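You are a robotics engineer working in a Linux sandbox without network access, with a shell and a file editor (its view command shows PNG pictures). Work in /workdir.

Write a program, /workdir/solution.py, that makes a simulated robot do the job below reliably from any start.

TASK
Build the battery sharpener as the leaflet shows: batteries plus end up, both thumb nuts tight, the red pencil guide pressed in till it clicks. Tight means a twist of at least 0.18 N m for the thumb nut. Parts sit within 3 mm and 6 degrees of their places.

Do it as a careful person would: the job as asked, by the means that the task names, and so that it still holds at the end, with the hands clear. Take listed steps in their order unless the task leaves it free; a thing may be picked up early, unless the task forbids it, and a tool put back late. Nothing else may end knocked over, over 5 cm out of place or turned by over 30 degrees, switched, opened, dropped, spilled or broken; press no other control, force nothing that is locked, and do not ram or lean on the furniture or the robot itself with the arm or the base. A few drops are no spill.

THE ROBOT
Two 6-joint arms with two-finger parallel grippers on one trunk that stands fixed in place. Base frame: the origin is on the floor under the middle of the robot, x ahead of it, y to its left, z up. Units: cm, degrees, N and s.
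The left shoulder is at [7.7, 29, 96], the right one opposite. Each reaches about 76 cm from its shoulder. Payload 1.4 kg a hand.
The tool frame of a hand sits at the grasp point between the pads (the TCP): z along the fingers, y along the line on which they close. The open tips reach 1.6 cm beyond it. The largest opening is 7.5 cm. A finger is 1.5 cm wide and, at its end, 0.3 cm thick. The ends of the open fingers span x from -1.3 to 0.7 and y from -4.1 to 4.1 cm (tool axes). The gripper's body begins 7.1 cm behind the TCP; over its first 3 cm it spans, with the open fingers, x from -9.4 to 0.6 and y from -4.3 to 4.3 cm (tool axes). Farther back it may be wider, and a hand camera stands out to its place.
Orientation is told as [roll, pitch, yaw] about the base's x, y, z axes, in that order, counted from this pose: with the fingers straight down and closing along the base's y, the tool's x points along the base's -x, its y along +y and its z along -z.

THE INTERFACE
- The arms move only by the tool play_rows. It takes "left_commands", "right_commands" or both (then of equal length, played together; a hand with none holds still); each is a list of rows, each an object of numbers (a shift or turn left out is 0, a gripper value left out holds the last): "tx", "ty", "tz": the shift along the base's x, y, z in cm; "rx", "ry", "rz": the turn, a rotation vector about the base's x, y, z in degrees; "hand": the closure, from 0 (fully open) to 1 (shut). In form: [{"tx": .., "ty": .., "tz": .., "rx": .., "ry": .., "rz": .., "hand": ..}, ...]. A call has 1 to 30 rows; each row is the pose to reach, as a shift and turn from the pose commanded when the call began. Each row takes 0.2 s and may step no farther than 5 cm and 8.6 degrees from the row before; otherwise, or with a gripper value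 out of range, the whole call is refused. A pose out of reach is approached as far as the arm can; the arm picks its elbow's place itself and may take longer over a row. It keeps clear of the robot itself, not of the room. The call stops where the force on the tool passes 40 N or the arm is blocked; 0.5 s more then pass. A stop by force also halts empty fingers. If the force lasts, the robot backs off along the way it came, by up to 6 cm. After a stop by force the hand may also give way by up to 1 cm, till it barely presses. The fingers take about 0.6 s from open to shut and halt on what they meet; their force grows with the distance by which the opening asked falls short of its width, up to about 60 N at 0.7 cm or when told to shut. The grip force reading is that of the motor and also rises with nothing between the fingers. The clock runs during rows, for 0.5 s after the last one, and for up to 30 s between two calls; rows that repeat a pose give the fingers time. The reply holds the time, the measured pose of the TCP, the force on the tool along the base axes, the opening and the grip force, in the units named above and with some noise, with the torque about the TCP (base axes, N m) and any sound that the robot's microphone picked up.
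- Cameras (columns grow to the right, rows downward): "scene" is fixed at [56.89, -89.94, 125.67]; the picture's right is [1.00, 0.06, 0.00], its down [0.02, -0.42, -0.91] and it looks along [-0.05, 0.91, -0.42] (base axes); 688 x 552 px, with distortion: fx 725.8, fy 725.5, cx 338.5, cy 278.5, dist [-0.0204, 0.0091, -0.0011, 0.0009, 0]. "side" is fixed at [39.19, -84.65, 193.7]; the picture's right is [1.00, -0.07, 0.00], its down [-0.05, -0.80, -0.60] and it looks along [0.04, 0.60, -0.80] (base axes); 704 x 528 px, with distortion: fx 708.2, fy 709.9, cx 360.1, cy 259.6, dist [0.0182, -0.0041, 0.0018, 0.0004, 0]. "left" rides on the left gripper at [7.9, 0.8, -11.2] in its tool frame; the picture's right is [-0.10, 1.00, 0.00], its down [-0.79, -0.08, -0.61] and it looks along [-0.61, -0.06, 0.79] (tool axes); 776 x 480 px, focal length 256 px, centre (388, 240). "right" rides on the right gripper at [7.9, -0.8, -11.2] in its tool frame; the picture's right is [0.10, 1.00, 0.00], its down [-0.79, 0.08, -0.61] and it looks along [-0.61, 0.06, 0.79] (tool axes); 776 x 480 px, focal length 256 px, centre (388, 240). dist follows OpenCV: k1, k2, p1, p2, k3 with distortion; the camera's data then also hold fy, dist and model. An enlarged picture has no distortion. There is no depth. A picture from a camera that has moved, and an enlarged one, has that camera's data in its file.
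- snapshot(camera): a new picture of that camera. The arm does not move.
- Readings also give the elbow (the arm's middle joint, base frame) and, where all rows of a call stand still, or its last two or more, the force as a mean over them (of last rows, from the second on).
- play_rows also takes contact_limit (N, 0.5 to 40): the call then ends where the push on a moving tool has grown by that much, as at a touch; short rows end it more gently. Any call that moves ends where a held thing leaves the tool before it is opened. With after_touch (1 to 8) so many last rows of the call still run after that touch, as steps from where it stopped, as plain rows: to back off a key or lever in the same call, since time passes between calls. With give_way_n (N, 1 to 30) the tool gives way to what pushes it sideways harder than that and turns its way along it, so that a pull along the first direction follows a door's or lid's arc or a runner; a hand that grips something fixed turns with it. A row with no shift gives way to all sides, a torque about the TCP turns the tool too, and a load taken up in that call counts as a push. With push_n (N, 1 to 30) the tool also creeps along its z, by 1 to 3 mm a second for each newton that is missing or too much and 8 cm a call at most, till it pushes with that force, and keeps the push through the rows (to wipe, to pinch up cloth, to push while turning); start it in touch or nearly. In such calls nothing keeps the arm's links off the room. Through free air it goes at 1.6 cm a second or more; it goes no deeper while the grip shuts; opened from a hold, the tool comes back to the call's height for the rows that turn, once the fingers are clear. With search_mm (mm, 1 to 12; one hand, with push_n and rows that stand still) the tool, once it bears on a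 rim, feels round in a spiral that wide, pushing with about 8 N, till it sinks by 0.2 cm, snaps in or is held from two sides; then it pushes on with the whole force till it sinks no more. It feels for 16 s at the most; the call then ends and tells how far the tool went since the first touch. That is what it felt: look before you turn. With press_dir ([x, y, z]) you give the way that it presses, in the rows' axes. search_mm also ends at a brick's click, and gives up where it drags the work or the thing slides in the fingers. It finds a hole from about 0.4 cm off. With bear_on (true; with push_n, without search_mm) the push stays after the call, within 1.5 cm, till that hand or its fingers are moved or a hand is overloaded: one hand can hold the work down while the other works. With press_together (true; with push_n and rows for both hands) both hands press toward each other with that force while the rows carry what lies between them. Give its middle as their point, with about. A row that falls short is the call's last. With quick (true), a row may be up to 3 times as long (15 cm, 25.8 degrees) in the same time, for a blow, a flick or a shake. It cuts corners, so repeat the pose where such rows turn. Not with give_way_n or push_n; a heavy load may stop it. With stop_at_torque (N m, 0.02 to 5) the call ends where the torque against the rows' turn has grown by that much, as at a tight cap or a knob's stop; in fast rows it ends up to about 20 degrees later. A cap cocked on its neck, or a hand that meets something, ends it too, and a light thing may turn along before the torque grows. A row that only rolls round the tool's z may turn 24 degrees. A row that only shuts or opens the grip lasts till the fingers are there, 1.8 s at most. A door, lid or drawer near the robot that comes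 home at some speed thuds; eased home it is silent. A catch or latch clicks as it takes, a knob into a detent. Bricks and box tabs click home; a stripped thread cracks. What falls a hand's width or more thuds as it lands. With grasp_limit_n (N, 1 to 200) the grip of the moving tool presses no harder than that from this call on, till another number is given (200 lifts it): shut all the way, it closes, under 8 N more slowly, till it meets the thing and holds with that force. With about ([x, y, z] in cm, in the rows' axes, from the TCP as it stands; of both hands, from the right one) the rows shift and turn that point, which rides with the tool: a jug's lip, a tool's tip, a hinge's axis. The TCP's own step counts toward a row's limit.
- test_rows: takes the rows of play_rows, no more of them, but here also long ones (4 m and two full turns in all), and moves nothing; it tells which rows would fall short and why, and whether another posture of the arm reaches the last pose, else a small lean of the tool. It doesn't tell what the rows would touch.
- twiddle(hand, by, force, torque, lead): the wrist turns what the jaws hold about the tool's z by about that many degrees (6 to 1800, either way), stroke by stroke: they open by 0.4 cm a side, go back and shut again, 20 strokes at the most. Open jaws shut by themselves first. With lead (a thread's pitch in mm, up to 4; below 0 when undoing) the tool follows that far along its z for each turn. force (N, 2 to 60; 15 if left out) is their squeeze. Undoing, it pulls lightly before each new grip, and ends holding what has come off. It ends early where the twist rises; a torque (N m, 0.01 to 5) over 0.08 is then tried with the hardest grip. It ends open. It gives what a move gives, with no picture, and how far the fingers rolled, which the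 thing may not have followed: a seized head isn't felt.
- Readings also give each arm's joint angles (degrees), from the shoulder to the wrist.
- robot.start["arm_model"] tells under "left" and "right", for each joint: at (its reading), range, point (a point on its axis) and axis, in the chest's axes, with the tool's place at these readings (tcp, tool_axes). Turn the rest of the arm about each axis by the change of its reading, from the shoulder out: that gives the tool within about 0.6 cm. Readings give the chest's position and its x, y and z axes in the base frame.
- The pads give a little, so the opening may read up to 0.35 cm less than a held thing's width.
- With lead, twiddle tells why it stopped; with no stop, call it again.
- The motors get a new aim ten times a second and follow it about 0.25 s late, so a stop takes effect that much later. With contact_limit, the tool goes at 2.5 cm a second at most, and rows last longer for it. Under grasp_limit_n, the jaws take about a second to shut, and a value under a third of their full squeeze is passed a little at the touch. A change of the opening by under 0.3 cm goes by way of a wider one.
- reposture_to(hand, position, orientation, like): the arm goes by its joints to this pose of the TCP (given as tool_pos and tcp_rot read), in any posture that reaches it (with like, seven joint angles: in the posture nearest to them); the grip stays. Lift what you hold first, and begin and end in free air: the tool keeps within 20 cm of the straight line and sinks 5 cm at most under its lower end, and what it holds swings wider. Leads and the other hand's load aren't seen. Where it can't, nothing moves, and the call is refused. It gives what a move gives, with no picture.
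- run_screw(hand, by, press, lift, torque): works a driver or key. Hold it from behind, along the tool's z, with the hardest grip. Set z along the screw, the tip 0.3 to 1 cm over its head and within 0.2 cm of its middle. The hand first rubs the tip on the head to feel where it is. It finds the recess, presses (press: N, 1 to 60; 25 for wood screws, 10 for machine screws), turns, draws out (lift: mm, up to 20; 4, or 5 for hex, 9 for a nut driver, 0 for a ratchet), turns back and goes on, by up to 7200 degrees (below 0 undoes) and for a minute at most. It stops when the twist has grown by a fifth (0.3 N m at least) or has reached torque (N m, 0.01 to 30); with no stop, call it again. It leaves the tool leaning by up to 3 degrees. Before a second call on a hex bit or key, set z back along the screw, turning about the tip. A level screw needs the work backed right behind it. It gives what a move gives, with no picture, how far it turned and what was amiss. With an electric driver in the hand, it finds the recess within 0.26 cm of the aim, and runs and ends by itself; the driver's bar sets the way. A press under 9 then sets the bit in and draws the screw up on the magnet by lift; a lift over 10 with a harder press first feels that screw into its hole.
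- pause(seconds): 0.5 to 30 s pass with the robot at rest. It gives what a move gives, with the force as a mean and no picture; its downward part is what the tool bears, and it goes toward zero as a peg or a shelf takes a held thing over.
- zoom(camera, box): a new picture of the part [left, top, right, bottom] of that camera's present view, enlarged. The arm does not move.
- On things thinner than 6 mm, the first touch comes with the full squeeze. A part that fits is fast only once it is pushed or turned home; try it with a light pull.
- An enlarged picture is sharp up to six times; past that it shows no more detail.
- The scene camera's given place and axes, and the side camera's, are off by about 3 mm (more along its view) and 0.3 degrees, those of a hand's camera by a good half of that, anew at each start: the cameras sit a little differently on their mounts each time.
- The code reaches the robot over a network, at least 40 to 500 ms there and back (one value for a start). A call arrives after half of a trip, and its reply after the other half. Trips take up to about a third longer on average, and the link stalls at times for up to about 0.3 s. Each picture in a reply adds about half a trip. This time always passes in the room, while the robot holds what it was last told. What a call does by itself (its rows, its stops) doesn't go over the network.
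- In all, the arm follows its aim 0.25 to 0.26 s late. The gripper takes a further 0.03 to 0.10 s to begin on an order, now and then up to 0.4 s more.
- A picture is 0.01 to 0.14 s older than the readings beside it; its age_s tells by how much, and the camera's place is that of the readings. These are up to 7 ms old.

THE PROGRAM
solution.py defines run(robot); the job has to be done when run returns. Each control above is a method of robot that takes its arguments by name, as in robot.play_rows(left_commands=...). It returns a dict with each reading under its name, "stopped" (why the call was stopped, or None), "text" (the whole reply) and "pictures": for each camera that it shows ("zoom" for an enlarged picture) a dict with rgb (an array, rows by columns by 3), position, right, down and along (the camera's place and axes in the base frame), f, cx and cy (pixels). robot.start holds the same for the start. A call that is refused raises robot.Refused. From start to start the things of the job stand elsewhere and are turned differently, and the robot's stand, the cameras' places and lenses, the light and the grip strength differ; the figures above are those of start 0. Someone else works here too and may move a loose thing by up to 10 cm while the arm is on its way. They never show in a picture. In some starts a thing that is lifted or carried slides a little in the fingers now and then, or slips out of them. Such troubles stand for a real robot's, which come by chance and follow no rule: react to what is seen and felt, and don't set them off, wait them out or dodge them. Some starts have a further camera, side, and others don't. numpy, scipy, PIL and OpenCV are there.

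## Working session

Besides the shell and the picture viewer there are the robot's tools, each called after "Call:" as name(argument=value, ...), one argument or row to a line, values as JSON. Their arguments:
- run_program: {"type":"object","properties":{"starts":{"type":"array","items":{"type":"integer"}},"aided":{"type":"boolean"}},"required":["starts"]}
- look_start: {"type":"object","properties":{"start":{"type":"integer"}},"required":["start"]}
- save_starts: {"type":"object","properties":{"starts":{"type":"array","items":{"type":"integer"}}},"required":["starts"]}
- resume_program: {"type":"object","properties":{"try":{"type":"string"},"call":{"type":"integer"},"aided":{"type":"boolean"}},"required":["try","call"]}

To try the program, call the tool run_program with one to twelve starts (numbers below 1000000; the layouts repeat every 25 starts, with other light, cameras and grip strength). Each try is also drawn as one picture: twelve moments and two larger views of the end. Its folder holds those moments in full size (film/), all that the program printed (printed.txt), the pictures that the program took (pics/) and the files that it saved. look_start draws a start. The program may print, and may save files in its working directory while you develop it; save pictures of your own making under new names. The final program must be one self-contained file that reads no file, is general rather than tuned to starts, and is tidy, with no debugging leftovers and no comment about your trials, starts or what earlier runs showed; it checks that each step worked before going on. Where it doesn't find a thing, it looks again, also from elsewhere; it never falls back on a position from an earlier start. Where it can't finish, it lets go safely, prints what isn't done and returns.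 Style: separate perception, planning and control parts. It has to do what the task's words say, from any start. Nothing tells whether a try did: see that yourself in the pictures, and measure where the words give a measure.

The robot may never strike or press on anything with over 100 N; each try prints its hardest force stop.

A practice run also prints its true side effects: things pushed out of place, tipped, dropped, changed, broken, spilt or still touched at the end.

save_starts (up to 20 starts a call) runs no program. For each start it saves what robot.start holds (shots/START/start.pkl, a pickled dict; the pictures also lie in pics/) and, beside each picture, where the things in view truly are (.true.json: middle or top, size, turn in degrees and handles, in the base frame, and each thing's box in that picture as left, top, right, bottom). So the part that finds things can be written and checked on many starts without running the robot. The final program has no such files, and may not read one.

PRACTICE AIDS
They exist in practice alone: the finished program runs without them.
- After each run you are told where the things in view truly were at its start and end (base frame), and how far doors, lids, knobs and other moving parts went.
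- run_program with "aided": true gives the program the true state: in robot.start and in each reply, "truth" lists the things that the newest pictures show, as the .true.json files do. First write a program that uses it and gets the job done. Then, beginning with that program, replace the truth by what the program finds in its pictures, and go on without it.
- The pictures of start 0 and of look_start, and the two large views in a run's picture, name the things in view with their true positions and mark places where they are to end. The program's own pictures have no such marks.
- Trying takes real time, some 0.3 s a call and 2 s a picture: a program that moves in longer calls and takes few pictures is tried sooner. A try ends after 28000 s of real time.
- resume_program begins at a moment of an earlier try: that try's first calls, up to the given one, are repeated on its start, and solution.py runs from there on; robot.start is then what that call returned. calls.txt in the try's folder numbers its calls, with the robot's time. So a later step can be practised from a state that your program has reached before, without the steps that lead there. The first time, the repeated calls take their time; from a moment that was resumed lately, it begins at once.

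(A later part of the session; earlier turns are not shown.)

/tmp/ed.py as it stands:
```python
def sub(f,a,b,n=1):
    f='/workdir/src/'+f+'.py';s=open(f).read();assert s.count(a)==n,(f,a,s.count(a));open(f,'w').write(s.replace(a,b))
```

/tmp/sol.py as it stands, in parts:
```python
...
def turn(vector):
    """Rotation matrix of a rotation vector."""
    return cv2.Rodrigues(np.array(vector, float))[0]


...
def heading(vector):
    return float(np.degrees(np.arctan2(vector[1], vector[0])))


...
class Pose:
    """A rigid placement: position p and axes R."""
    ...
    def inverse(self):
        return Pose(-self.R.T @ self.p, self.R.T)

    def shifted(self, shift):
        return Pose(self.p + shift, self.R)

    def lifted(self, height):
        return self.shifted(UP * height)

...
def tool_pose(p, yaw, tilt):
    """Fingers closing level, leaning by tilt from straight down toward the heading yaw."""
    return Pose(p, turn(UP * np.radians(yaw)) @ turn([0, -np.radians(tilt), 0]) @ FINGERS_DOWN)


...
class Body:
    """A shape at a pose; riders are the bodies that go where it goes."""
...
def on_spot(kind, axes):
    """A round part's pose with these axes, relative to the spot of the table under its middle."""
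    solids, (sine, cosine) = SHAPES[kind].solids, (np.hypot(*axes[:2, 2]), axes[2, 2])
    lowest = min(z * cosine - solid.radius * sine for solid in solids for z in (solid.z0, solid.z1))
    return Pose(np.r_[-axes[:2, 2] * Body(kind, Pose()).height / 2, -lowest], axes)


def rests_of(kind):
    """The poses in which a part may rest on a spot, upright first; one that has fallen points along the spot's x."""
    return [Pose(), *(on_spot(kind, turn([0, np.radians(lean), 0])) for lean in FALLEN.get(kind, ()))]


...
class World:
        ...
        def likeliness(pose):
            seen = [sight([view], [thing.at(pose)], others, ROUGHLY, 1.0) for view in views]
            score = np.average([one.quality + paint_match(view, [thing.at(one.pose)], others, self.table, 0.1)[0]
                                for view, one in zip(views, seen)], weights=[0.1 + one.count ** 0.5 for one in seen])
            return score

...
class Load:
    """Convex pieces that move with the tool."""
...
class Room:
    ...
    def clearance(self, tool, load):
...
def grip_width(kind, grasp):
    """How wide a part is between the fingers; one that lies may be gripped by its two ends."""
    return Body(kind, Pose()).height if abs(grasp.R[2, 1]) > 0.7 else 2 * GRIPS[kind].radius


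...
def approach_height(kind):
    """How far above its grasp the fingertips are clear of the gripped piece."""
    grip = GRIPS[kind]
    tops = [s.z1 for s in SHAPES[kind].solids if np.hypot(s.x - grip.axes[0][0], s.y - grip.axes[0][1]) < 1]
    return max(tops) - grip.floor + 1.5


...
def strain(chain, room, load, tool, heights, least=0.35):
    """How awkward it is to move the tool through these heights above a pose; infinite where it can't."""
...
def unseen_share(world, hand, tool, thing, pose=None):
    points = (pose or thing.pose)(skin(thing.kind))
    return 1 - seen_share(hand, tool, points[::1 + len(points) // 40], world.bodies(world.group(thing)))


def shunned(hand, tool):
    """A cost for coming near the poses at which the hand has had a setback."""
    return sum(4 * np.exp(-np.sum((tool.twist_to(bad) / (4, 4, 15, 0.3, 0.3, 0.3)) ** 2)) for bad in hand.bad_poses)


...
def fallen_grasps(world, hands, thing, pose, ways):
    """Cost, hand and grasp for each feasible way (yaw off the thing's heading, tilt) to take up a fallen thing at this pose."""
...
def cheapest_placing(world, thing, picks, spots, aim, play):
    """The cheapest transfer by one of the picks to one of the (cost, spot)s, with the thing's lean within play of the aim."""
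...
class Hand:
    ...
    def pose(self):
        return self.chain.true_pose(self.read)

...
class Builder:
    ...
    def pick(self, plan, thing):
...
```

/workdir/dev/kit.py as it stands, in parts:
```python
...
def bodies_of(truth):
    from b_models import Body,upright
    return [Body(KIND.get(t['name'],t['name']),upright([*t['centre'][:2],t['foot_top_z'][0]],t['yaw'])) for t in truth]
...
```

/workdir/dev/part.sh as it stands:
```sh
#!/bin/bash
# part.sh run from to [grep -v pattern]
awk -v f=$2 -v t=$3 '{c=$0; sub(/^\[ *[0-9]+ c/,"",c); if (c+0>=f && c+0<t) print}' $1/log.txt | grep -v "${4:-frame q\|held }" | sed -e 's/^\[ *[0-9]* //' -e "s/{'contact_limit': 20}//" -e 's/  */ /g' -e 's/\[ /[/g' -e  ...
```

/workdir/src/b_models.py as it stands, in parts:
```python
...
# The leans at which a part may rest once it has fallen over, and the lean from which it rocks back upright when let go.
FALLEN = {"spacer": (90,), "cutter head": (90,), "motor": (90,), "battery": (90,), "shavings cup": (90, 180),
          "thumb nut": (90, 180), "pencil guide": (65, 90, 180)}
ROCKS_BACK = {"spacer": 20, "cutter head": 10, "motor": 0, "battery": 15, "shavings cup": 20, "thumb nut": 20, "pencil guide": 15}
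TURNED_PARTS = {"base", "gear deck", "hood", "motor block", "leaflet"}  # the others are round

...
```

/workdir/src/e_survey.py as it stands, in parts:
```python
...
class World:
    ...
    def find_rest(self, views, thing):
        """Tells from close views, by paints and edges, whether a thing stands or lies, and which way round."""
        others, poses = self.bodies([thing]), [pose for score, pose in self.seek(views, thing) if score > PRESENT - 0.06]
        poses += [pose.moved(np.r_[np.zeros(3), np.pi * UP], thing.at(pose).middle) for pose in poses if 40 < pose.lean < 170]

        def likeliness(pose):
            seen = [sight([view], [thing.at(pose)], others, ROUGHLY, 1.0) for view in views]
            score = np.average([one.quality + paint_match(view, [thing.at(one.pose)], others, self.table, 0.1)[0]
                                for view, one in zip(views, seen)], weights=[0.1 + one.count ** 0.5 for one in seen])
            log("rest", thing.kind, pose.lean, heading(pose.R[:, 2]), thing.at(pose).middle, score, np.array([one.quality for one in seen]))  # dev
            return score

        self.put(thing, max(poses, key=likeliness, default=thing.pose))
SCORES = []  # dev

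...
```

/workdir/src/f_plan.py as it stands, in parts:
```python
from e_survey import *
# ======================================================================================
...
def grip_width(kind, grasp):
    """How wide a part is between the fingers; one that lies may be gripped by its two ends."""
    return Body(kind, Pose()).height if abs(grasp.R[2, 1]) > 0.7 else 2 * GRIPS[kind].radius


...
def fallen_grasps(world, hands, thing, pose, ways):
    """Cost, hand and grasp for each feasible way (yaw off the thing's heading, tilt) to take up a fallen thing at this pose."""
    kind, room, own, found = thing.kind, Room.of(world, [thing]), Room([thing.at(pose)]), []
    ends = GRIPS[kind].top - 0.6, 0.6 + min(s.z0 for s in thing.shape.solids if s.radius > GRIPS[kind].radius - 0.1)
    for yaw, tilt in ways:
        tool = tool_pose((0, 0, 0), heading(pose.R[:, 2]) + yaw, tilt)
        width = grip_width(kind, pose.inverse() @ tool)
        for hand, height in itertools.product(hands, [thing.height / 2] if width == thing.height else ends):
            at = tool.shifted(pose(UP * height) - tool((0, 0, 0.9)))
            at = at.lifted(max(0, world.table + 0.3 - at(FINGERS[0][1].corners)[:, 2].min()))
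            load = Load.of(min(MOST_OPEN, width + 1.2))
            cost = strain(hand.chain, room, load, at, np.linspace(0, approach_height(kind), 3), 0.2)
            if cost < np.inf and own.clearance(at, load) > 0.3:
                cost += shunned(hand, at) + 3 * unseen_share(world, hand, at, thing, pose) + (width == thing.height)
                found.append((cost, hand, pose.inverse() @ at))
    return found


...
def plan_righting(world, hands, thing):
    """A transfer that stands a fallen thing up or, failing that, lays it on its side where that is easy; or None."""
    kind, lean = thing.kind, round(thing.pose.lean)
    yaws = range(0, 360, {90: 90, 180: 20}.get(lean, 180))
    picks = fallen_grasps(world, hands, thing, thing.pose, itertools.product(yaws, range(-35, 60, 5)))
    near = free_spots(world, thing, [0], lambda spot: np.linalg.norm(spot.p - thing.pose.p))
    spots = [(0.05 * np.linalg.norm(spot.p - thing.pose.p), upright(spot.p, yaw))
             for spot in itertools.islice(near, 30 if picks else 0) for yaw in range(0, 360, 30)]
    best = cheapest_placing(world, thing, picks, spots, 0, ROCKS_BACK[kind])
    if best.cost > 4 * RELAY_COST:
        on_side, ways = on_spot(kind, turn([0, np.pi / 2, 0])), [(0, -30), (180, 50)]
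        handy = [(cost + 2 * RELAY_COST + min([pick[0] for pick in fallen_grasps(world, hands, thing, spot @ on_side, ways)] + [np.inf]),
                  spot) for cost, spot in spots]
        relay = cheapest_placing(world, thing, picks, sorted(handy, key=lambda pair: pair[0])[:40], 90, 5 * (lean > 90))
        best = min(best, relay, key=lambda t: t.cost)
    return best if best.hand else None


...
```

View /workdir/runs/025_start0/film.png

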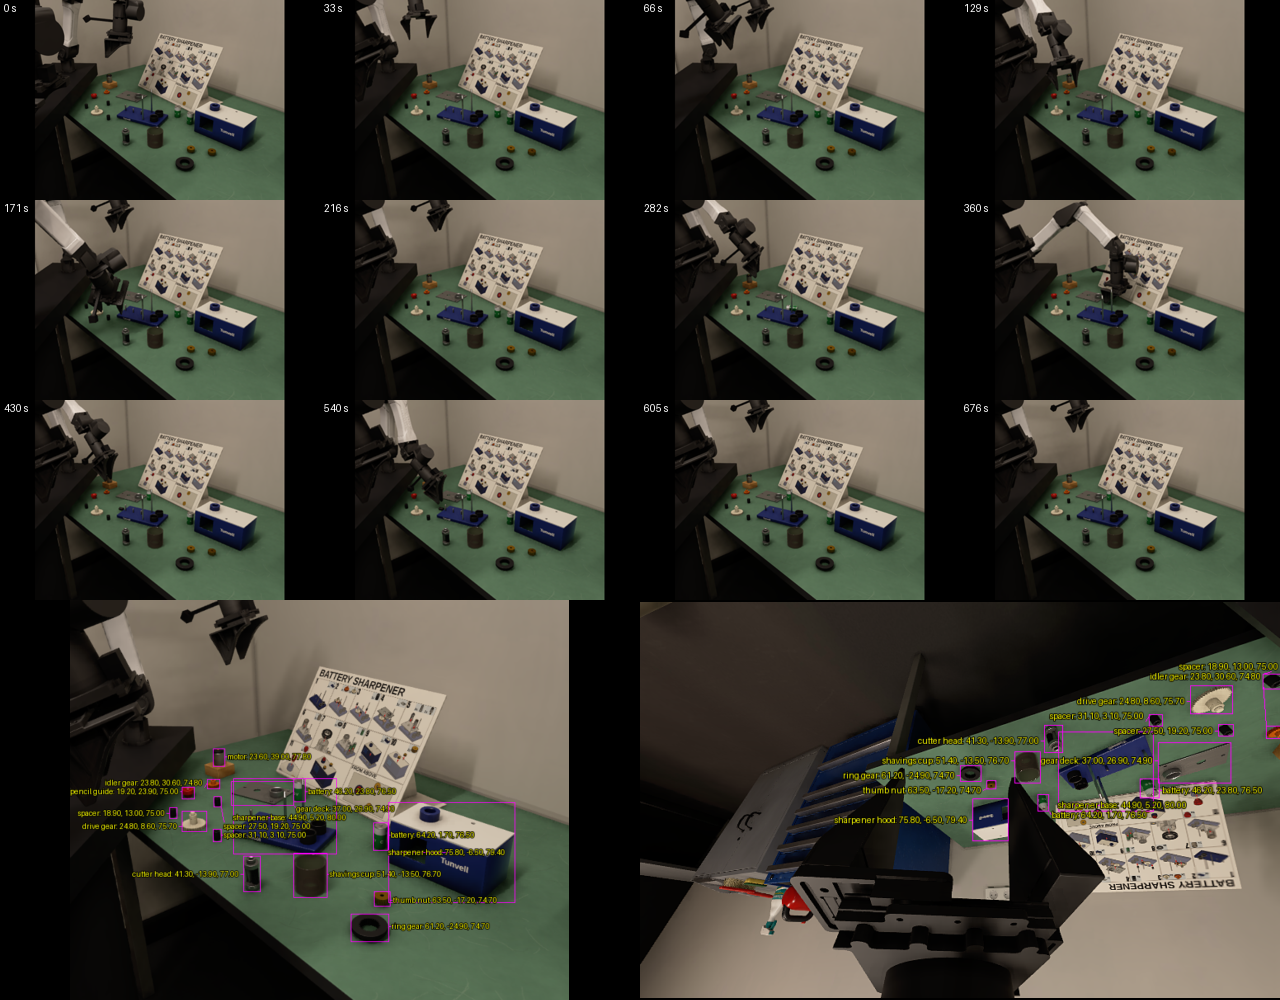

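```bash
cd /workdir; grep -n "force on\|passed\|40 N\|blocked" runs/025_start0/log.txt | cut -c1-330; bash dev/part.sh runs/025_start0 103 146 "xxx" 200; ls runs/025_start4/*.pkl runs/025_start0/*.pkl; cat dev/mont.py | head -30
```

```text
69:[ 285 c67]    . l 2 to [52.93 10.44 87.31] err [ 1.09 -0.56 -1.39] 2.2deg F [-11.   5.  -4.] T [0.05 0.04 0.02] w 4.02  stopped in row 2 (left hand): the force on the tool passed its limit at 40 N (the readings are from after the stop); the commanded pose is now the measured one 
75:[ 290 c72]    . l 2 to [53.6   9.96 90.44] err [ 0.4  -0.16 -1.08] 2.1deg F [ 6. -3. -1.] T [0.03 0.06 0.02] w 1.10 {'contact_limit': 20} stopped in row 2 (left hand): the force on the tool passed its limit at 40 N (the readings are from after the stop); the commanded pose is now the measured one 
c103] TRUTH found battery belief [47.71 11.87 75.15] lean 90.00 head 169.10 | [{'centre': [48.2, 11.8, 75.3], 'size': [2.6, 2.6, 5.0], 'yaw': -100.0, 'tilt': 90, 'foot_top_z': [73.8, 76.8]}]
c103] == right battery [47.25 23.17 75.15] 90.00 left 13.44 [-101. 35.] [-30. 0.]
c104] . l 2 to [29. 39. 104.84] err [0.03 -0.03 0.27] 0.5deg F [1. 1. 1.] T [0. 0.02 -0.04] w 6.19 
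c105] . l 25 to [47.81 12.38 79.58] err [0.11 -0.08 0.36] 0.6deg F [-4. 1. 0.] T [-0.04 -0.02 0.01] w 6.19 
c106] standing battery q 0.66 263 shift [0.16 -0.09 -0.22] lean 90.00 32
c107] . l 2 to [47.96 12.27 79.36] err [0.04 -0.05 0.32] 0.5deg F [-4. 2. -0.] T [0.01 -0.01 0.02] w 6.19 
c108] . l 9 to [47.96 12.27 75.66] err [0.13 -0.06 0.37] 0.5deg F [-1. 0. 2.] T [0.03 0.03 0.02] w 6.19 
c109] . l 2 to [47.86 12.32 75.36] err [0.07 -0.04 0.37] 0.5deg F [1. 0. 2.] T [0.04 0.02 0.] w 6.19 
c110] standing battery q 0.67 261 shift [-0.01 -0.03 -0.25] lean 90.01 33
c111] . l 2 to [47.87 12.22 75.3] err [0.05 -0.06 0.29] 0.5deg F [-0. 1. 1.] T [0. 0.05 0.] w 6.19 
c112] . l 3 to [47.87 12.22 75.3] err [0.08 -0.05 0.29] 0.5deg F [0. -0. 1.] T [0.06 0.05 0.] w 4.96 {'grasp_limit_n': 30} 
c113] . l 5 to [47.95 12.24 77.13] err [0.01 0. 0.04] 0.5deg F [0. 1. -2.] T [-0.02 0. 0.] w 4.96 
c114] held battery q 0.71 245 change [-0.12 0.02 0.07 0.16 0.04 0.14] pinch [-0.07 1. 0.89] 34
c115] . l 25 to [45.93 21.03 77.53] err [0.11 -0.14 0.27] 0.8deg F [0. -0. 0.] T [0.01 0.01 0.] w 4.96 
c116] held battery q 0.67 245 change [-0. -0. 0.04 0.22 -0.19 -0.29] pinch [-0.08 1. 0.93] 35
c117] . l 1 to [45.83 21.18 76.48] err [0.06 -0.14 0.34] 0.5deg F [1. -1. -0.] T [0. 0.04 0.03] w 4.96 
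c118] . l 5 to [45.83 21.18 75.58] err [0.01 -0.13 0.3] 0.5deg F [-0. -1. 1.] T [0.01 0.02 0.01] w 4.96 
c119] . l 2 to [45.83 21.18 75.58] err [0.04 -0.05 0.26] 0.3deg F [-2. 0. 1.] T [0.01 0.01 0.02] w 6.05 
c120] . l 5 to [45.83 21.18 79.28] err [-0.02 -0.07 0.09] 0.2deg F [0. -0. -2.] T [0.01 -0.06 -0.03] w 6.05 
c121] standing battery q 0.68 270 shift [-0.56 0.29 -0.21] lean 89.80 36
c121] == right battery [45.81 23.89 73.95] 5.00 left 5.47 [-120. -25.] [30. 60.]
c122] . l 2 to [45.83 21.18 79.28] err [0.02 -0.08 0.21] 0.4deg F [0. -0. -0.] T [0.01 0. -0.02] w 3.83 
c123] . l 30 to [44.37 19.58 79.66] err [0.04 -0.08 0.31] 0.6deg F [-1. 1. 1.] T [0. 0.01 0.] w 3.83 
c124] standing battery q 0.73 267 shift [-0.01 0.02 -0.24] lean 89.42 37
c125] . l 2 to [44.37 19.6 79.47] err [0.08 -0.04 0.24] 0.4deg F [1. -2. 0.] T [0.02 0.04 0.] w 3.83 
c126] . l 9 to [44.37 19.6 75.77] err [0.07 -0.02 0.32] 0.6deg F [-2. 3. 3.] T [0.01 -0.02 -0.03] w 3.83 
c127] . l 2 to [44.32 19.61 75.51] err [0.11 -0.02 0.3] 0.6deg F [-0. 0. 1.] T [-0.02 -0.02 0.03] w 3.83 
c128] standing battery q 0.72 260 shift [0. 0.08 -0.26] lean 89.37 38
c129] . l 2 to [44.25 19.67 75.47] err [0.11 -0.02 0.28] 0.5deg F [-0. -1. 1.] T [0.04 -0.02 -0.02] w 3.83 
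c130] . l 3 to [44.25 19.67 75.47] err [0.07 -0.02 0.25] 0.5deg F [1. -1. 1.] T [-0.04 0.02 -0.01] w 2.49 {'grasp_limit_n': 30} 
c131] . l 5 to [44.38 19.67 77.25] err [0.09 0.01 0.07] 0.4deg F [3. -2. -4.] T [0.04 -0.05 0.] w 2.49 
c132] held battery q 0.75 206 change [-0.04 -0.01 -0.01 -0.05 0.12 0.33] pinch [2.38 0. 1.98] 39
c133] . l 30 to [45.21 22.61 85.99] err [-0.07 -0.03 0.1] 0.1deg F [6. -1. -1.] T [0.01 0.08 -0.08] w 2.49 
c134] . l 14 to [45.45 23.69 79.99] err [-0.03 -0.04 0.14] 0.3deg F [0. -1. 1.] T [0.03 0.01 0.] w 2.49 
c135] held battery q 0.73 203 change [0. 0.01 0.02 0.01 0.14 -0.04] pinch [2.38 0.01 2.] 40
c136] . l 1 to [45.5 23.73 79.08] err [-0.09 -0. 0.2] 0.6deg F [-2. 1. 3.] T [0.02 0.04 0.01] w 2.49 
c137] . l 5 to [45.5 23.73 78.18] err [-0.07 -0.03 0.18] 0.6deg F [-1. 0. 1.] T [0. 0.03 0.] w 2.49 
c138] . l 2 to [45.5 23.73 78.18] err [0.03 -0.1 0.21] 0.4deg F [-0. -0. 2.] T [0.01 0.07 -0.06] w 3.57 
c139] . l 5 to [45.5 23.73 81.88] err [0.1 -0.03 0.1] 0.6deg F [2. -1. -6.] T [-0.05 -0.08 0.02] w 3.57 
c140] standing battery q 0.69 328 shift [-0.08 -0.16 -0.13] lean 0.42 41
c141] . l 2 to [45.54 23.69 84.51] err [0.05 -0.01 0.15] 0.1deg F [0. -0. -4.] T [-0.05 -0.07 0.05] w 3.57 
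c142] . l 23 to [29. 39. 104.84] err [0.12 -0.08 0.15] 0.7deg F [-2. -1. -2.] T [-0.01 -0.02 0.01] w 3.57 
c143] . l 2 to [29. 39. 104.84] err [0.17 -0.02 0.17] 0.4deg F [-1. -1. -2.] T [-0.03 -0.06 -0.02] w 7.50 
c144] . r 2 to [29. -39. 104.84] err [-0.02 -0. -0.] 0.2deg F [0. 0. -0.] T [-0.01 0. 0.01] w 7.50 
runs/025_start0/inspect_022.pkl
runs/025_start0/inspect_045.pkl
runs/025_start0/inspect_063.pkl
runs/025_start4/inspect_043.pkl
runs/025_start4/inspect_054.pkl
#!/usr/bin/env python3
import sys,glob
from PIL import Image,ImageDraw
# usage: mont.py out cols scale files...
out,cols,sc=sys.argv[1],int(sys.argv[2]),float(sys.argv[3])
fs=sys.argv[4:]
ims=[Image.open(f).convert('RGB') for f in fs]
ims=[im.resize((int(im.width*sc),int(im.height*sc)),Image.LANCZOS) for im in ims]
w=max(i.width for i in ims);h=max(i.height for i in ims)
W=Image.new('RGB',(w*cols,h*((len(ims)+cols-1)//cols)))
for i,im in enumerate(ims):
    ImageDraw.Draw(im).text((3,3),fs[i].split('/')[-1][:-4],fill=(255,255,0))
    W.paste(im,((i%cols)*w,(i//cols)*h))
W.save(out)
```

```bash
cd /workdir; bash dev/part.sh runs/025_start0 54 87 "xxx" 260; ls runs/025_start0/pics | head -80 | tr '\n' ' '; python3 dev/mont.py /tmp/m.png 3 0.6 runs/025_start0/ov/02[0-7]*
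```

```text
c54] . r 28 to [29. -39. 104.84] err [-0.04 -0. -0.05] 0.2deg F [-1. 1. -2.] T [-0.05 0. -0.04] w 7.50 
c54] WORLD 73.84 [('hood', 75.5, -6.5, -39), ('base', 44.4, 5.3, -24), ('leaflet', 52.0, 25.1, -48), ("leaflet's foot", 52.0, 25.1, -48), ('motor block', 23.1, 39.0, 52), ('motor', 23.1, 39.0, 52), ('battery', 58.9, 7.3, 0), ('battery', 63.8, 1.7, 0), ('pencil
c54] ######## drop battery 10 20
c55] . l 2 to [28.97 38.99 104.83] err [0.1 -0.01 -0.02] 0.3deg F [0. 0. 1.] T [0.02 0.01 0.03] w 4.42 
c56] . l 29 to [58.4 7.45 82.06] err [-0.08 -0.09 0.03] 0.1deg F [8. -5. 1.] T [0.06 0.1 -0.01] w 4.42 
c57] standing battery q 0.66 338 shift [0.03 0.02 -0.04] lean 0.62 19
c58] . l 2 to [58.4 7.51 82.01] err [-0.09 -0. -0.09] 0.3deg F [4. -2. -0.] T [0.02 0.01 0.02] w 4.42 
c59] . l 9 to [58.4 7.51 78.31] err [-0.02 0. 0.19] 0.2deg F [-1. -0. 0.] T [0.02 0.03 0.04] w 4.42 
c60] . l 2 to [58.42 7.51 78.16] err [-0.03 -0.01 0.19] 0.1deg F [0. 0. 0.] T [0. 0.01 0.] w 4.42 
c61] standing battery q 0.72 332 shift [-0. -0.02 -0.13] lean 0.61 20
c62] . l 2 to [58.46 7.47 78.03] err [-0.02 0.05 0.08] 0.1deg F [-4. 1. 1.] T [0.01 0. 0.05] w 4.42 
c63] . l 3 to [58.46 7.47 78.03] err [0.03 -0.05 0.09] 0.3deg F [3. -2. 1.] T [0.05 0.13 -0.02] w 2.48 {'grasp_limit_n': 30} 
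c64] . l 5 to [58.4 7.5 79.73] err [-0.17 0.05 -0.33] 0.2deg F [-0. 0. -2.] T [0. -0.03 0.04] w 2.48 
c65] held battery q 0.78 243 change [-0.05 -0.03 0.02 0.02 -0.14 -0.03] pinch [1. -0. 2.77] 21
c66] . l 7 to [59.5 7.5 89.73] err [-4.68 1.96 -1.91] 5.5deg F [-6. 2. 0.] T [-0.36 -0.58 0.01] w 2.48 
c67] . l 2 to [52.93 10.44 87.31] err [1.09 -0.56 -1.39] 2.2deg F [-11. 5. -4.] T [0.05 0.04 0.02] w 4.02 stopped in row 2 (left hand): the force on the tool passed its limit at 40 N (the readings are from after the stop); the commanded pose is now the measure
c68] . l 4 to [54.03 9.87 85.92] err [-0.17 0.05 0.02] 0.3deg F [10. -5. 0.] T [0.01 0.05 -0.01] w 4.02 
c69] . l 3 to [54.03 9.87 85.92] err [-0.13 0.03 0.23] 0.6deg F [2. -1. -0.] T [0.01 0.04 0.] w 0.00 {'grasp_limit_n': 30} 
c69] SETBACK the battery slipped out of the hand
c70] . l 2 to [54.03 9.87 85.92] err [0.1 -0.1 0.4] 1.2deg F [-5. 2. -1.] T [-0.04 -0.03 0.02] w 1.10 
c71] . l 3 to [54.02 9.87 87.92] err [-0.42 0.09 0.02] 0.7deg F [4. -3. -1.] T [-0.02 0.01 -0.02] w 1.10 
c72] . l 2 to [53.6 9.96 90.44] err [0.4 -0.16 -1.08] 2.1deg F [6. -3. -1.] T [0.03 0.06 0.02] w 1.10 stopped in row 2 (left hand): the force on the tool passed its limit at 40 N (the readings are from after the stop); the commanded pose is now the measured on
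c73] . l 25 to [29. 39. 104.84] err [0.08 -0.01 0.24] 0.4deg F [-1. -1. -2.] T [0.03 -0.04 -0.01] w 1.10 
c74] . l 2 to [29. 39. 104.84] err [0.11 -0.02 0.27] 0.5deg F [-1. -1. -1.] T [0.01 0. 0.] w 7.49 
c75] . r 2 to [29. -39. 104.84] err [-0.02 -0. -0.] 0.2deg F [0. -0. -0.] T [-0.02 0. 0.] w 7.50 
c80] . l 13 to [51.75 34.53 105.45] err [0.11 -0.09 0.25] 0.7deg F [2. 0. 1.] T [-0.03 0.02 -0.05] w 7.49 
c81] . l 11 to [51.75 34.53 105.45] err [0.1 -0.02 0.14] 0.3deg F [0. -0. -1.] T [0.02 0.03 -0.02] w 7.49 
c83] . l 20 to [29.45 9.66 105.79] err [0.17 -0.13 0.22] 0.4deg F [-1. 2. -2.] T [-0.03 0.03 -0.05] w 7.49 
c84] . l 11 to [29.45 9.66 105.79] err [0.09 -0.09 0.22] 0.4deg F [-0. 1. -1.] T [-0.01 0.01 0.] w 7.49 
c86] . l 23 to [29. 39. 104.84] err [0.11 -0.05 0.22] 0.5deg F [0. 1. -0.] T [0.02 -0.01 -0.02] w 7.49 
c86] doubt battery 0.41 3.90
c86] seek battery 0.00 -> 0.41 [53.09 10.23 73.84] [48.5 11. 73.84] 0.00
c86] seek battery 90.00 -> 0.66 [53.09 10.23 73.84] [48. 11.5 73.84] 170.00
000_left.json 000_left.png 000_right.json 000_right.png 000_scene.json 000_scene.png 000_side.json 000_side.png 003_zoom.json 003_zoom.png 005_zoom.json 005_zoom.png 006_scene.json 006_scene.png 007_side.json 007_side.png 008_left.json 008_left.png 010_right.json 010_right.png 014_left.json 014_left.png 018_left.json 018_left.png 024_right.json 024_right.png 028_right.json 028_right.png 034_left.json 034_left.png 038_left.json 038_left.png 042_left.json 042_left.png 046_left.json 046_left.png 050_left.json 050_left.png 055_right.json 055_right.png 059_right.json 059_right.png 063_right.json 063_right.png 067_right.json 067_right.png 071_right.json 071_right.png 076_zoom.json 076_zoom.png 080_zoom.json 080_zoom.png 085_zoom.json 085_zoom.png 097_scene.json 097_scene.png 098_side.json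 098_side.png 099_left.json 099_left.png 100_right.json 100_right.png 103_left.json 103_left.png 107_left.json 107_left.png 109_zoom.json 109_zoom.png 110_zoom.json 110_zoom.png 114_left.json 114_left.png 115_zoom.json 115_zoom.png 118_left.json 118_left.png 119_zoom.json 119_zoom.png 123_left.json 123_left.png 
```

View /tmp/m.png

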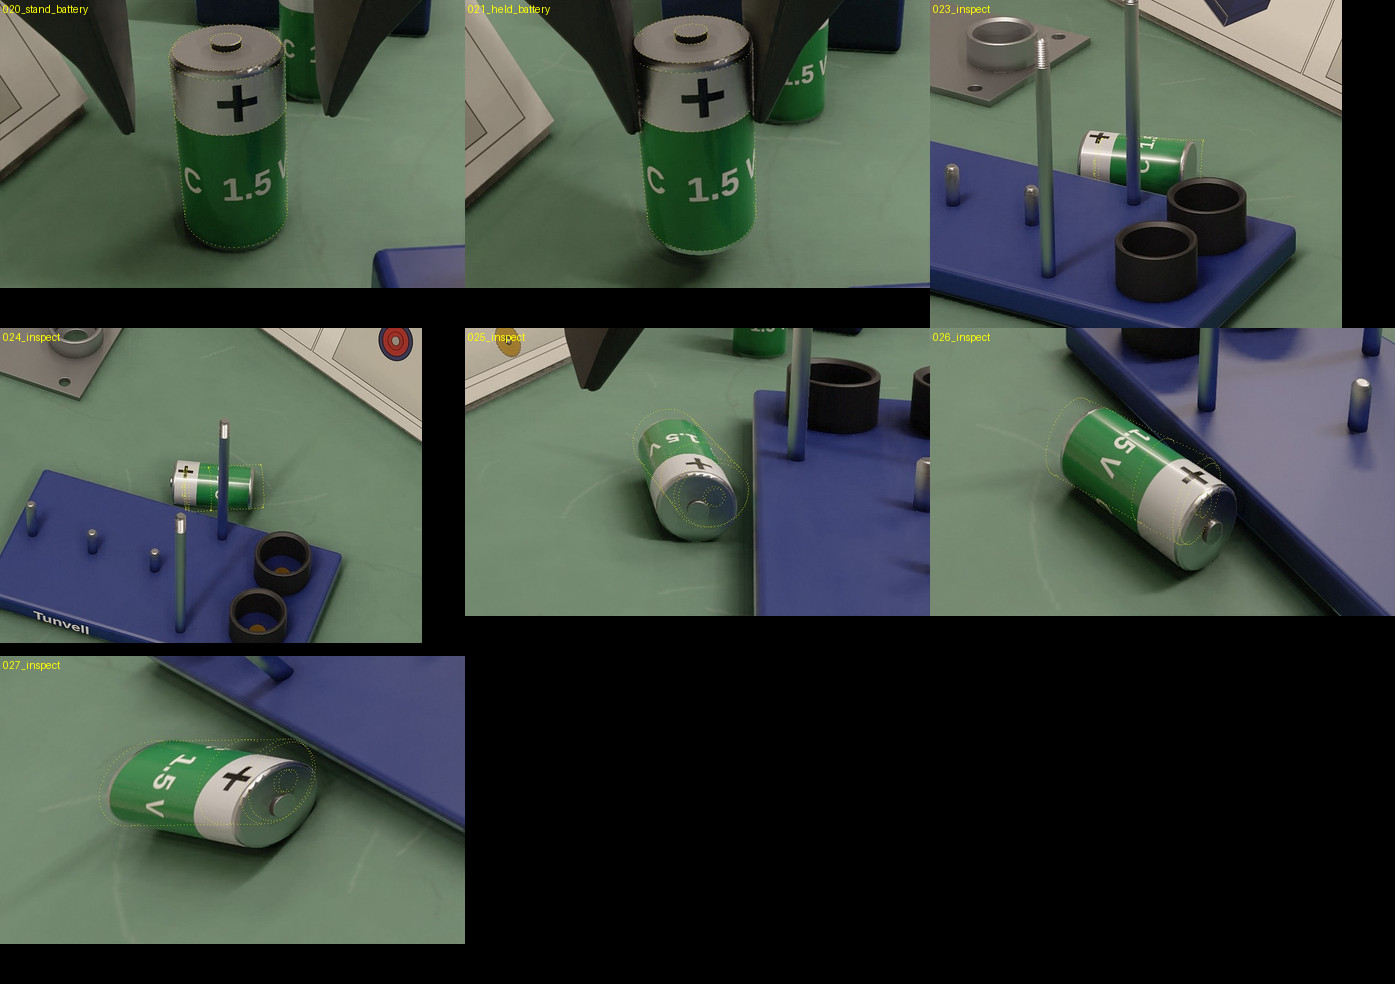

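```bash
cd /workdir; head -8 runs/025_start0/calls.txt | cut -c1-400; ls runs/025_start0; cat runs/025_start0/pics/003_zoom.json | cut -c1-600; du -sh runs; df -h /workdir | tail -1; cat src/e_chain.py | sed -n 1,94p
```

```text
1 5.1 s play_rows
2 5.1 s zoom
3 7.5 s play_rows
4 7.6 s zoom
5 8.1 s snapshot
6 8.2 s snapshot
7 23.1 s snapshot
8 26.1 s snapshot
calls.txt
film
film.png
inspect_022.pkl
inspect_045.pkl
inspect_063.pkl
log.txt
ov
pics
printed.txt
solution.py
{"position": [18.5, 42.71, 112.65], "right": [0.3457, 0.9378, 0.032], "down": [0.4904, -0.2096, 0.8459], "along": [0.8, -0.2767, -0.5323], "f": 884.6, "cx": 391.5, "cy": 265.9, "age_s": 0.13}
3.4G	runs
/dev/vda        252G  4.9G   77G   6% /
from d_detect import *
# ======================================================================================
# Arm model: kinematics, and the error between the readings and the true hand
# ======================================================================================


class Chain:
    """One arm. Joints: swing, shoulder, elbow (0 is straight), wrist pitch, wrist bend, roll."""

    # Spread of the error terms: joint zeros, sag under weight, arm's foot, tool's seat.
    ERROR_SPREAD = np.r_[np.radians([2, 3, 4, 4, 3, 3]), np.radians([0.3, 0.5, 0.7, 0.5]),
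                         [1.0] * 3, np.radians([1.0] * 3), [0.4] * 3, np.radians([0.5, 0.5, 1.5])]
    USUAL_ERRORS = ERROR_SPREAD * np.r_[[0] * 6, 0.2, -0.5, 1.3, -1.1, [0] * 12]

    def __init__(self, start, side):
        model = start["arm_model"][side]
        real = [i for i, axis in enumerate(model["axis"]) if any(axis)]
        chest = Pose(start["chest position"], proper(np.transpose(start["chest axes"])))
        points = chest(np.array(model["point"])[real])
        axes = np.array(model["axis"])[real] @ chest.R.T
        tool = chest @ Pose(model["tcp"], proper(np.transpose(model["tool_axes"])))
        wrist = points[4] + axes[4] * ((points[3] - points[4]) @ axes[4])
        self.foot = np.r_[points[0, :2], points[1, 2]]
        self.links = np.linalg.norm(np.diff([self.foot, *points[1:4], wrist], axis=0), axis=1)
        self.tip = tool.R.T @ (tool.p - wrist)
        self.errors = self.USUAL_ERRORS.copy()
        joints = self.solve(tool)[0]
        signs = np.sign((self.forward(joints)[2] * axes).sum(1))
        travel = np.array(model["range"])[real] - np.array(model["at"])[real, None]
        self.limits = np.sort(joints[:, None] + signs[:, None] * np.radians(travel), axis=1)
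        self.limits[2, 0] = 0.0

    def forward(self, joints):
        """Tool pose, with a point on each joint's axis and the axes."""
        swing, bend, roll = joints[0], joints[4], joints[5]
        out = np.array([np.cos(swing), np.sin(swing), 0.0])
        across = np.array([-out[1], out[0], 0.0])
        pitches = np.r_[np.pi / 2, np.cumsum(joints[1:4])]
        steps = self.links[:, None] * (np.outer(np.sin(pitches), out) + np.outer(np.cos(pitches), UP))
        points = self.foot + np.cumsum(steps, axis=0)
        bent = turn(UP * swing) @ turn([0, pitches[3], 0]) @ turn([bend, 0, 0])
        R = bent @ turn(UP * roll)
        return (Pose(points[3] + R @ self.tip, R), np.vstack([self.foot, points, points[3]]),
                np.array([UP, across, across, across, bent[:, 0], bent[:, 2]]))

    def solve(self, tool):
        """Joints for a tool pose, and by how much the pose lies beyond the stretched arm."""
        offset, upper, fore, wrist = self.links
        x, y, z = tool.p - tool.R @ self.tip - self.foot
        swing = np.arctan2(y, x)
        M = turn(-UP * swing) @ tool.R
        pitch = np.arctan2(M[0, 2], M[2, 2]) % (2 * np.pi)
        out, up = np.hypot(x, y) - offset - wrist * np.sin(pitch), z - wrist * np.cos(pitch)
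        span = np.hypot(out, up)
        elbow = np.arccos(np.clip((span ** 2 - upper ** 2 - fore ** 2) / (2 * upper * fore), -1, 1))
        shoulder = np.arctan2(out, up) - np.arctan2(fore * np.sin(elbow), upper + fore * np.cos(elbow))
        joints = [swing, shoulder, elbow, pitch - shoulder - elbow,
                  np.arcsin(np.clip(-M[1, 2], -1, 1)), np.arctan2(M[1, 0], M[1, 1])]
        return np.array(joints), span - upper - fore

    def joint_error(self, joints, errors):
        levers = np.sin(np.cumsum(joints[1:4]))
        loads = np.cumsum((levers * [7.0, 4.5, 1.0])[::-1])[::-1]
        sag = np.r_[0, errors[6:10] * np.r_[loads - [7.0, 4.0, 0.0], np.sin(joints[4])], 0]
        return errors[:6] + sag

    def mounts(self, errors):
        return Pose().moved(errors[10:16], self.foot), Pose().moved(errors[16:22])

    def true_pose(self, read, errors=None):
        """Where the tool truly is when it reads so."""
        errors = self.errors if errors is None else errors
        joints = self.solve(read)[0]
        foot, seat = self.mounts(errors)
        rest = self.forward(joints)[0].inverse() @ read
        return foot @ self.forward(joints + self.joint_error(joints, errors))[0] @ rest @ seat

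    def joints_for(self, tool):
        """Joint readings that put the tool truly there, and their margin to the limits (degrees)."""
        foot, seat = self.mounts(self.errors)
        true, excess = self.solve(foot.inverse() @ tool @ seat.inverse())
        joints = true - self.joint_error(true - self.joint_error(true, self.errors), self.errors)
        margins = np.degrees(np.minimum(joints - self.limits[:, 0], self.limits[:, 1] - joints))
        margins[2] = 0.5 * min(margins[2], np.degrees(true[2]))
        return joints, (margins.min() if excess < 0 else min(margins.min(), -excess))

    def reading_for(self, tool):
        return self.forward(self.joints_for(tool)[0])[0]

    def bulk(self, read, opening):
        """Convex pieces that surely hold the arm and its gripper."""
        points, cube = self.forward(self.solve(read)[0])[1], block(*[(-3.8, 3.8)] * 3).corners
        links = [Convex(np.vstack([a + cube, b + cube])) for a, b in zip(points[:4], points[1:5])]
        return links + [piece.at(self.true_pose(read), 1.0) for piece in finger_pieces(opening) + PALM]
```

```bash
cd /workdir/dev; cat t_right.py; cat ed.py
```

```text
from dry import *
def state(st,n,base=None):
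    w,hands=layout(st)
    if base: w.stand(w.base,upright((*base[:2],74),base[2]))
    for step in STEPS[:n]:
        t=w.loose(step.kind)[0];t.pose=w.base.pose@Pose(step.seat);w.fitted.append(t)
    return w,hands
def solve(w,hands,thing):
    out=[];t0=time.time()
    for _ in range(6):
        if not thing.fallen: break
        plan=plan_righting(w,hands,thing)
        if plan:
            a,b=yaw_and_tilt(thing.pose@plan.grasp),yaw_and_tilt(plan.goal@plan.grasp)
            out.append('%s(%.0f,%.0f)>(%.0f,%.0f)l%.0f@%.0f,%.0f/%.1f'%(plan.hand.side[0],*a,*b,plan.goal.lean,*plan.goal.p[:2],plan.cost)+route_ok(w,plan.hand,thing,plan,None));w.stand(thing,plan.goal)
        else:
            n,m=plan_clearing(w,hands,thing)
            if not m: out.append('FAIL');break
            out.append('clear '+n.kind);w.stand(n,m.goal)
    return ' '.join(out)+' %.0fs'%(time.time()-t0)
def case(seed):
    g=np.random.default_rng(seed)
    if seed==0:
        w,hands=state(10,11,(43,-14.4,-90));t=w.loose('battery')[0]
        t.pose=upright((53.7,-27.7,74),-160)@rests_of('battery')[1]
        print('real',solve(w,hands,t),flush=True);return
    st=int(g.integers(13));n=int(g.choice([2,3,4,6,7,8,10,11,13,14,15]));k=STEPS[n].kind
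    try: w,hands=state(st,n)
    except IndexError: return
    if not w.loose(k): return
    t=w.loose(k)[0];rest=rests_of(k)[1+g.integers(len(FALLEN[k]))];p0=t.pose.p.copy();w.lose(t,t.pose);room=Room.of(w,[t])
    while True:
        p=p0+(w.base.pose.p-p0)*g.uniform(0,.6)+g.normal(0,4,3);t.pose=upright((*p[:2],74),g.uniform(-180,180))@rest
        if room.distances(t.pose(skin(k))).min()>0 and w.edge_room(t.pose.p[None])>2: break
    print(seed,st,k,'lean %.0f'%rest.lean,t.middle[:2],'gap %.1f'%room.distances(t.pose(skin(k))).min(),solve(w,hands,t),flush=True)
if __name__=='__main__':
    import multiprocessing as mp
    for st in range(13): layout(st)
    with mp.Pool(2) as p: p.map(case,range(*map(int,sys.argv[1:])),1)
def sub(f,a,b,n=1):
    f='/workdir/src/'+f+'.py';s=open(f).read();assert s.count(a)==n,(f,a,s.count(a));open(f,'w').write(s.replace(a,b))
```

```bash
cd /workdir/dev; python3 - <<'E'
from ed import sub
sub('b_models','''FALLEN = {"spacer": (90,), "cutter head": (90,), "motor": (90,), "battery": (90,), "shavings cup": (90, 180),
          "thumb nut": (90, 180), "pencil guide": (65, 90, 180)}
ROCKS_BACK = {"spacer": 20, "cutter head": 10, "motor": 0, "battery": 15, "shavings cup": 20, "thumb nut": 20, "pencil guide": 15}
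''','''FALLEN = {"idler gear": (130, 180), "drive gear": (127,), "spacer": (90,), "cutter head": (90,), "motor": (90,),
          "shavings cup": (90, 180), "battery": (90,), "thumb nut": (90, 180), "pencil guide": (65, 90, 180)}
ROCKS_BACK = {"idler gear": 38, "drive gear": 38, "spacer": 20, "cutter head": 10, "motor": 0,
              "shavings cup": 20, "battery": 15, "thumb nut": 20, "pencil guide": 15}
GEAR_RADII = {"idler gear": 1.5, "drive gear": 2.6}
''')
sub('f_plan','''    """How wide a part is between the fingers; one that lies may be gripped by its two ends."""
    return Body(kind, Pose()).height if abs(grasp.R[2, 1]) > 0.7 else 2 * GRIPS[kind].radius
''','''    """How wide a part is between the fingers; one that has fallen may be gripped by its two ends, or by its teeth."""
    if abs(grasp.R[2, 1]) > 0.7:
        return Body(kind, Pose()).height
    return 2 * (GEAR_RADII[kind] if kind in GEAR_RADII and grasp((0, 0, 0.9))[2] < 0.95 else GRIPS[kind].radius)
''')
sub('f_plan','''    ends = GRIPS[kind].top - 0.6, 0.6 + min(s.z0 for s in thing.shape.solids if s.radius > GRIPS[kind].radius - 0.1)
    for yaw, tilt in ways:
        tool = tool_pose((0, 0, 0), heading(pose.R[:, 2]) + yaw, tilt)
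        width = grip_width(kind, pose.inverse() @ tool)
        for hand, height in itertools.product(hands, [thing.height / 2] if width == thing.height else ends):
            at = tool.shifted(pose(UP * height) - tool((0, 0, 0.9)))
            at = at.lifted(max(0, world.table + 0.3 - at(FINGERS[0][1].corners)[:, 2].min()))
            load = Load.of(min(MOST_OPEN, width + 1.2))
            cost = strain(hand.chain, room, load, at, np.linspace(0, approach_height(kind), 3), 0.2)
            if cost < np.inf and own.clearance(at, load) > 0.3:
                cost += shunned(hand, at) + 3 * unseen_share(world, hand, at, thing, pose) + (width == thing.height)
''','''    foot = min(solid.z0 for solid in thing.shape.solids if solid.radius > GRIPS[kind].radius - 0.1)
    bands = [0.35] if kind in GEAR_RADII else [GRIPS[kind].top - 0.6, foot + 0.6]
    for yaw, tilt in ways:
        tool = tool_pose((0, 0, 0), heading(pose.R[:, 2]) + yaw, tilt)
        by_ends = abs(tool.R[:, 1] @ pose.R[:, 2]) > 0.7
        for hand, height in itertools.product(hands, [thing.height / 2] if by_ends else bands):
            at = tool.shifted(pose(UP * height) - tool((0, 0, 0.9)))
            at = at.lifted(max(0, world.table + 0.3 - at(FINGERS[0][1].corners)[:, 2].min()))
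            load = Load.of(min(MOST_OPEN, grip_width(kind, pose.inverse() @ at) + 1.2))
            cost = strain(hand.chain, room, load, at, np.linspace(0, approach_height(kind), 3), 0.2)
            if cost < np.inf and own.clearance(at, load) > 0.3:
                cost += shunned(hand, at) + 3 * unseen_share(world, hand, at, thing, pose) + by_ends
''')
sub('f_plan','''        on_side, ways = on_spot(kind, turn([0, np.pi / 2, 0])), [(0, -30), (180, 50)]
        handy = [(cost + 2 * RELAY_COST + min([pick[0] for pick in fallen_grasps(world, hands, thing, spot @ on_side, ways)] + [np.inf]),
                  spot) for cost, spot in spots]
        relay = cheapest_placing(world, thing, picks, sorted(handy, key=lambda pair: pair[0])[:40], 90, 5 * (lean > 90))
''','''        on_side = [rest for rest in rests_of(kind) if rest.lean < 170][-1]

        def next_cost(spot):
            grasps = fallen_grasps(world, hands, thing, spot @ on_side, [(0, -30), (180, 50)])
            return 2 * RELAY_COST + min((cost for cost, _, _ in grasps), default=np.inf)

        handy = sorted(((cost + next_cost(spot), spot) for cost, spot in spots), key=lambda pair: pair[0])
        relay = cheapest_placing(world, thing, picks, handy[:40], round(on_side.lean), 5 * (lean > 170))
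''')
sub('e_survey','''        self.put(thing, max(poses, key=likeliness, default=thing.pose))
''','''        scores = [likeliness(pose) for pose in poses]
        if max(scores, default=0) > 2 * PRESENT:
            self.put(thing, poses[np.argmax(scores)])
''')
E
sed -i 's/n=int(g.choice(\[2,3,4,6,7,8,10,11,13,14,15\]))/n=int(g.choice([2,3,4,6,7,8,10,11,13,14,15] if seed<100 else [0,0,1]))/' t_right.py; timeout 500 python3 t_right.py 100 116
```

```text
101 4 drive gear lean 127 [34.35 14.08] gap 3.0 l(-28,55)>(-30,-35)l37@27,19/8.3 3s
100 9 drive gear lean 127 [42.64 16.46] gap 3.0 l(13,15)>(-90,15)l127@42,18/7.7 l(-90,-35)>(0,55)l37@40,18/7.0 10s
102 5 idler gear lean 180 [50.96 11.37] gap 1.9 l(-39,45)>(-30,-5)l130@41,16/10.8 l(-30,-0)>(-30,-0)l130@41,16/9.0 l(-30,-0)>(-30,0)l130@41,16/9.0 l(-30,0)>(-30,0)l130@41,16/9.0 l(-30,-0)>(-30,-0)l130@41,16/9.0 l(-30,0)>(-30,0)l130@41,16/9.0 33s
104 9 drive gear lean 127 [44.19  7.18] gap 3.0 l(-89,55)>(-90,-35)l37@40,17/8.4 3s
103 7 idler gear lean 130 [47.08 22.89] gap 3.0 l(-76,0)>(-90,0)l130@46,17/11.4 l(-90,-0)>(-90,-0)l130@46,17/11.3 l(-90,0)>(-90,0)l130@46,17/11.3 l(-90,-0)>(-90,-0)l130@46,17/11.3 l(-90,0)>(-90,0)l130@46,17/11.3 l(-90,-0)>(-90,-0)l130@46,17/11.3 49s
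106 7 drive gear lean 127 [42.37 14.27] gap 3.0 r(69,55)>(120,-35)l37@42,-8/9.0 7s
105 3 idler gear lean 180 [30.56  4.42] gap 3.0 r(58,55)>(60,5)l130@31,5/9.8 r(60,0)>(60,0)l130@31,5/8.9 r(60,-0)>(60,-0)l130@31,5/8.9 r(60,-0)>(60,-0)l130@31,5/8.9 r(60,-0)>(60,0)l130@31,5/8.9 r(60,-0)>(60,0)l130@31,5/8.9 50s
107 1 idler gear lean 180 [64.97  9.36] gap 1.8 l(-10,55)>(-30,5)l130@50,12/10.6 l(-30,-0)>(-30,-0)l130@50,12/8.9 l(-30,0)>(-30,0)l130@50,12/8.9 l(-30,-0)>(-30,0)l130@50,12/8.9 l(-30,0)>(-30,0)l130@50,12/8.9 l(-30,-0)>(-30,-0)l130@50,12/8.9 26s
108 0 drive gear lean 127 [29.59 10.41] gap 3.0 l(12,10)>(-90,10)l127@28,12/7.5 r(90,55)>(-30,-35)l37@27,-1/8.7 8s
110 7 drive gear lean 127 [51.25 11.88] gap 2.9 l(-45,55)>(60,-35)l37@45,19/7.9 2s
109 7 idler gear lean 130 [50.2  16.33] gap 3.0 l(55,0)>(-30,0)l130@51,16/10.0 l(-30,-0)>(-30,-0)l130@51,16/9.0 l(-30,0)>(-30,0)l130@51,16/9.0 l(-30,-0)>(-30,-0)l130@51,16/9.0 l(-30,0)>(-30,0)l130@51,16/9.0 l(-30,0)>(-30,0)l130@51,16/9.0 27s
111 6 idler gear lean 180 [47.49 22.48] gap 0.3 l(7,55)>(0,5)l130@45,22/10.0 l(0,0)>(0,0)l130@45,22/8.9 l(0,0)>(0,0)l130@45,22/8.9 l(0,0)>(0,0)l130@45,22/8.9 l(0,0)>(0,0)l130@45,22/8.9 l(0,0)>(0,0)l130@45,22/8.9 27s
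112 2 idler gear lean 180 [47.37 26.74] gap 3.0 l(-2,55)>(0,5)l130@48,27/9.8 l(0,0)>(0,0)l130@48,27/8.9 l(0,0)>(0,0)l130@48,27/8.9 l(-0,0)>(-0,0)l130@48,27/8.9 l(0,-0)>(0,-0)l130@48,27/8.9 l(-0,-0)>(0,-0)l130@48,27/8.9 28s
114 2 drive gear lean 127 [35.69 26.17] gap 3.0 l(52,-35)>(-60,55)l37@38,22/8.1 4s
115 8 drive gear lean 127 [46.35  5.13] gap 2.4 r(42,55)>(120,-35)l37@41,-2/8.1 5s
113 3 idler gear lean 180 [29.3   8.38] gap 3.0 r(61,55)>(60,5)l130@30,10/9.8 r(60,0)>(60,0)l130@30,10/8.9 r(60,-0)>(60,0)l130@30,10/8.9 r(60,0)>(60,0)l130@30,10/8.9 r(60,-0)>(60,-0)l130@30,10/8.9 r(60,-0)>(60,-0)l130@30,10/8.9 46s
```

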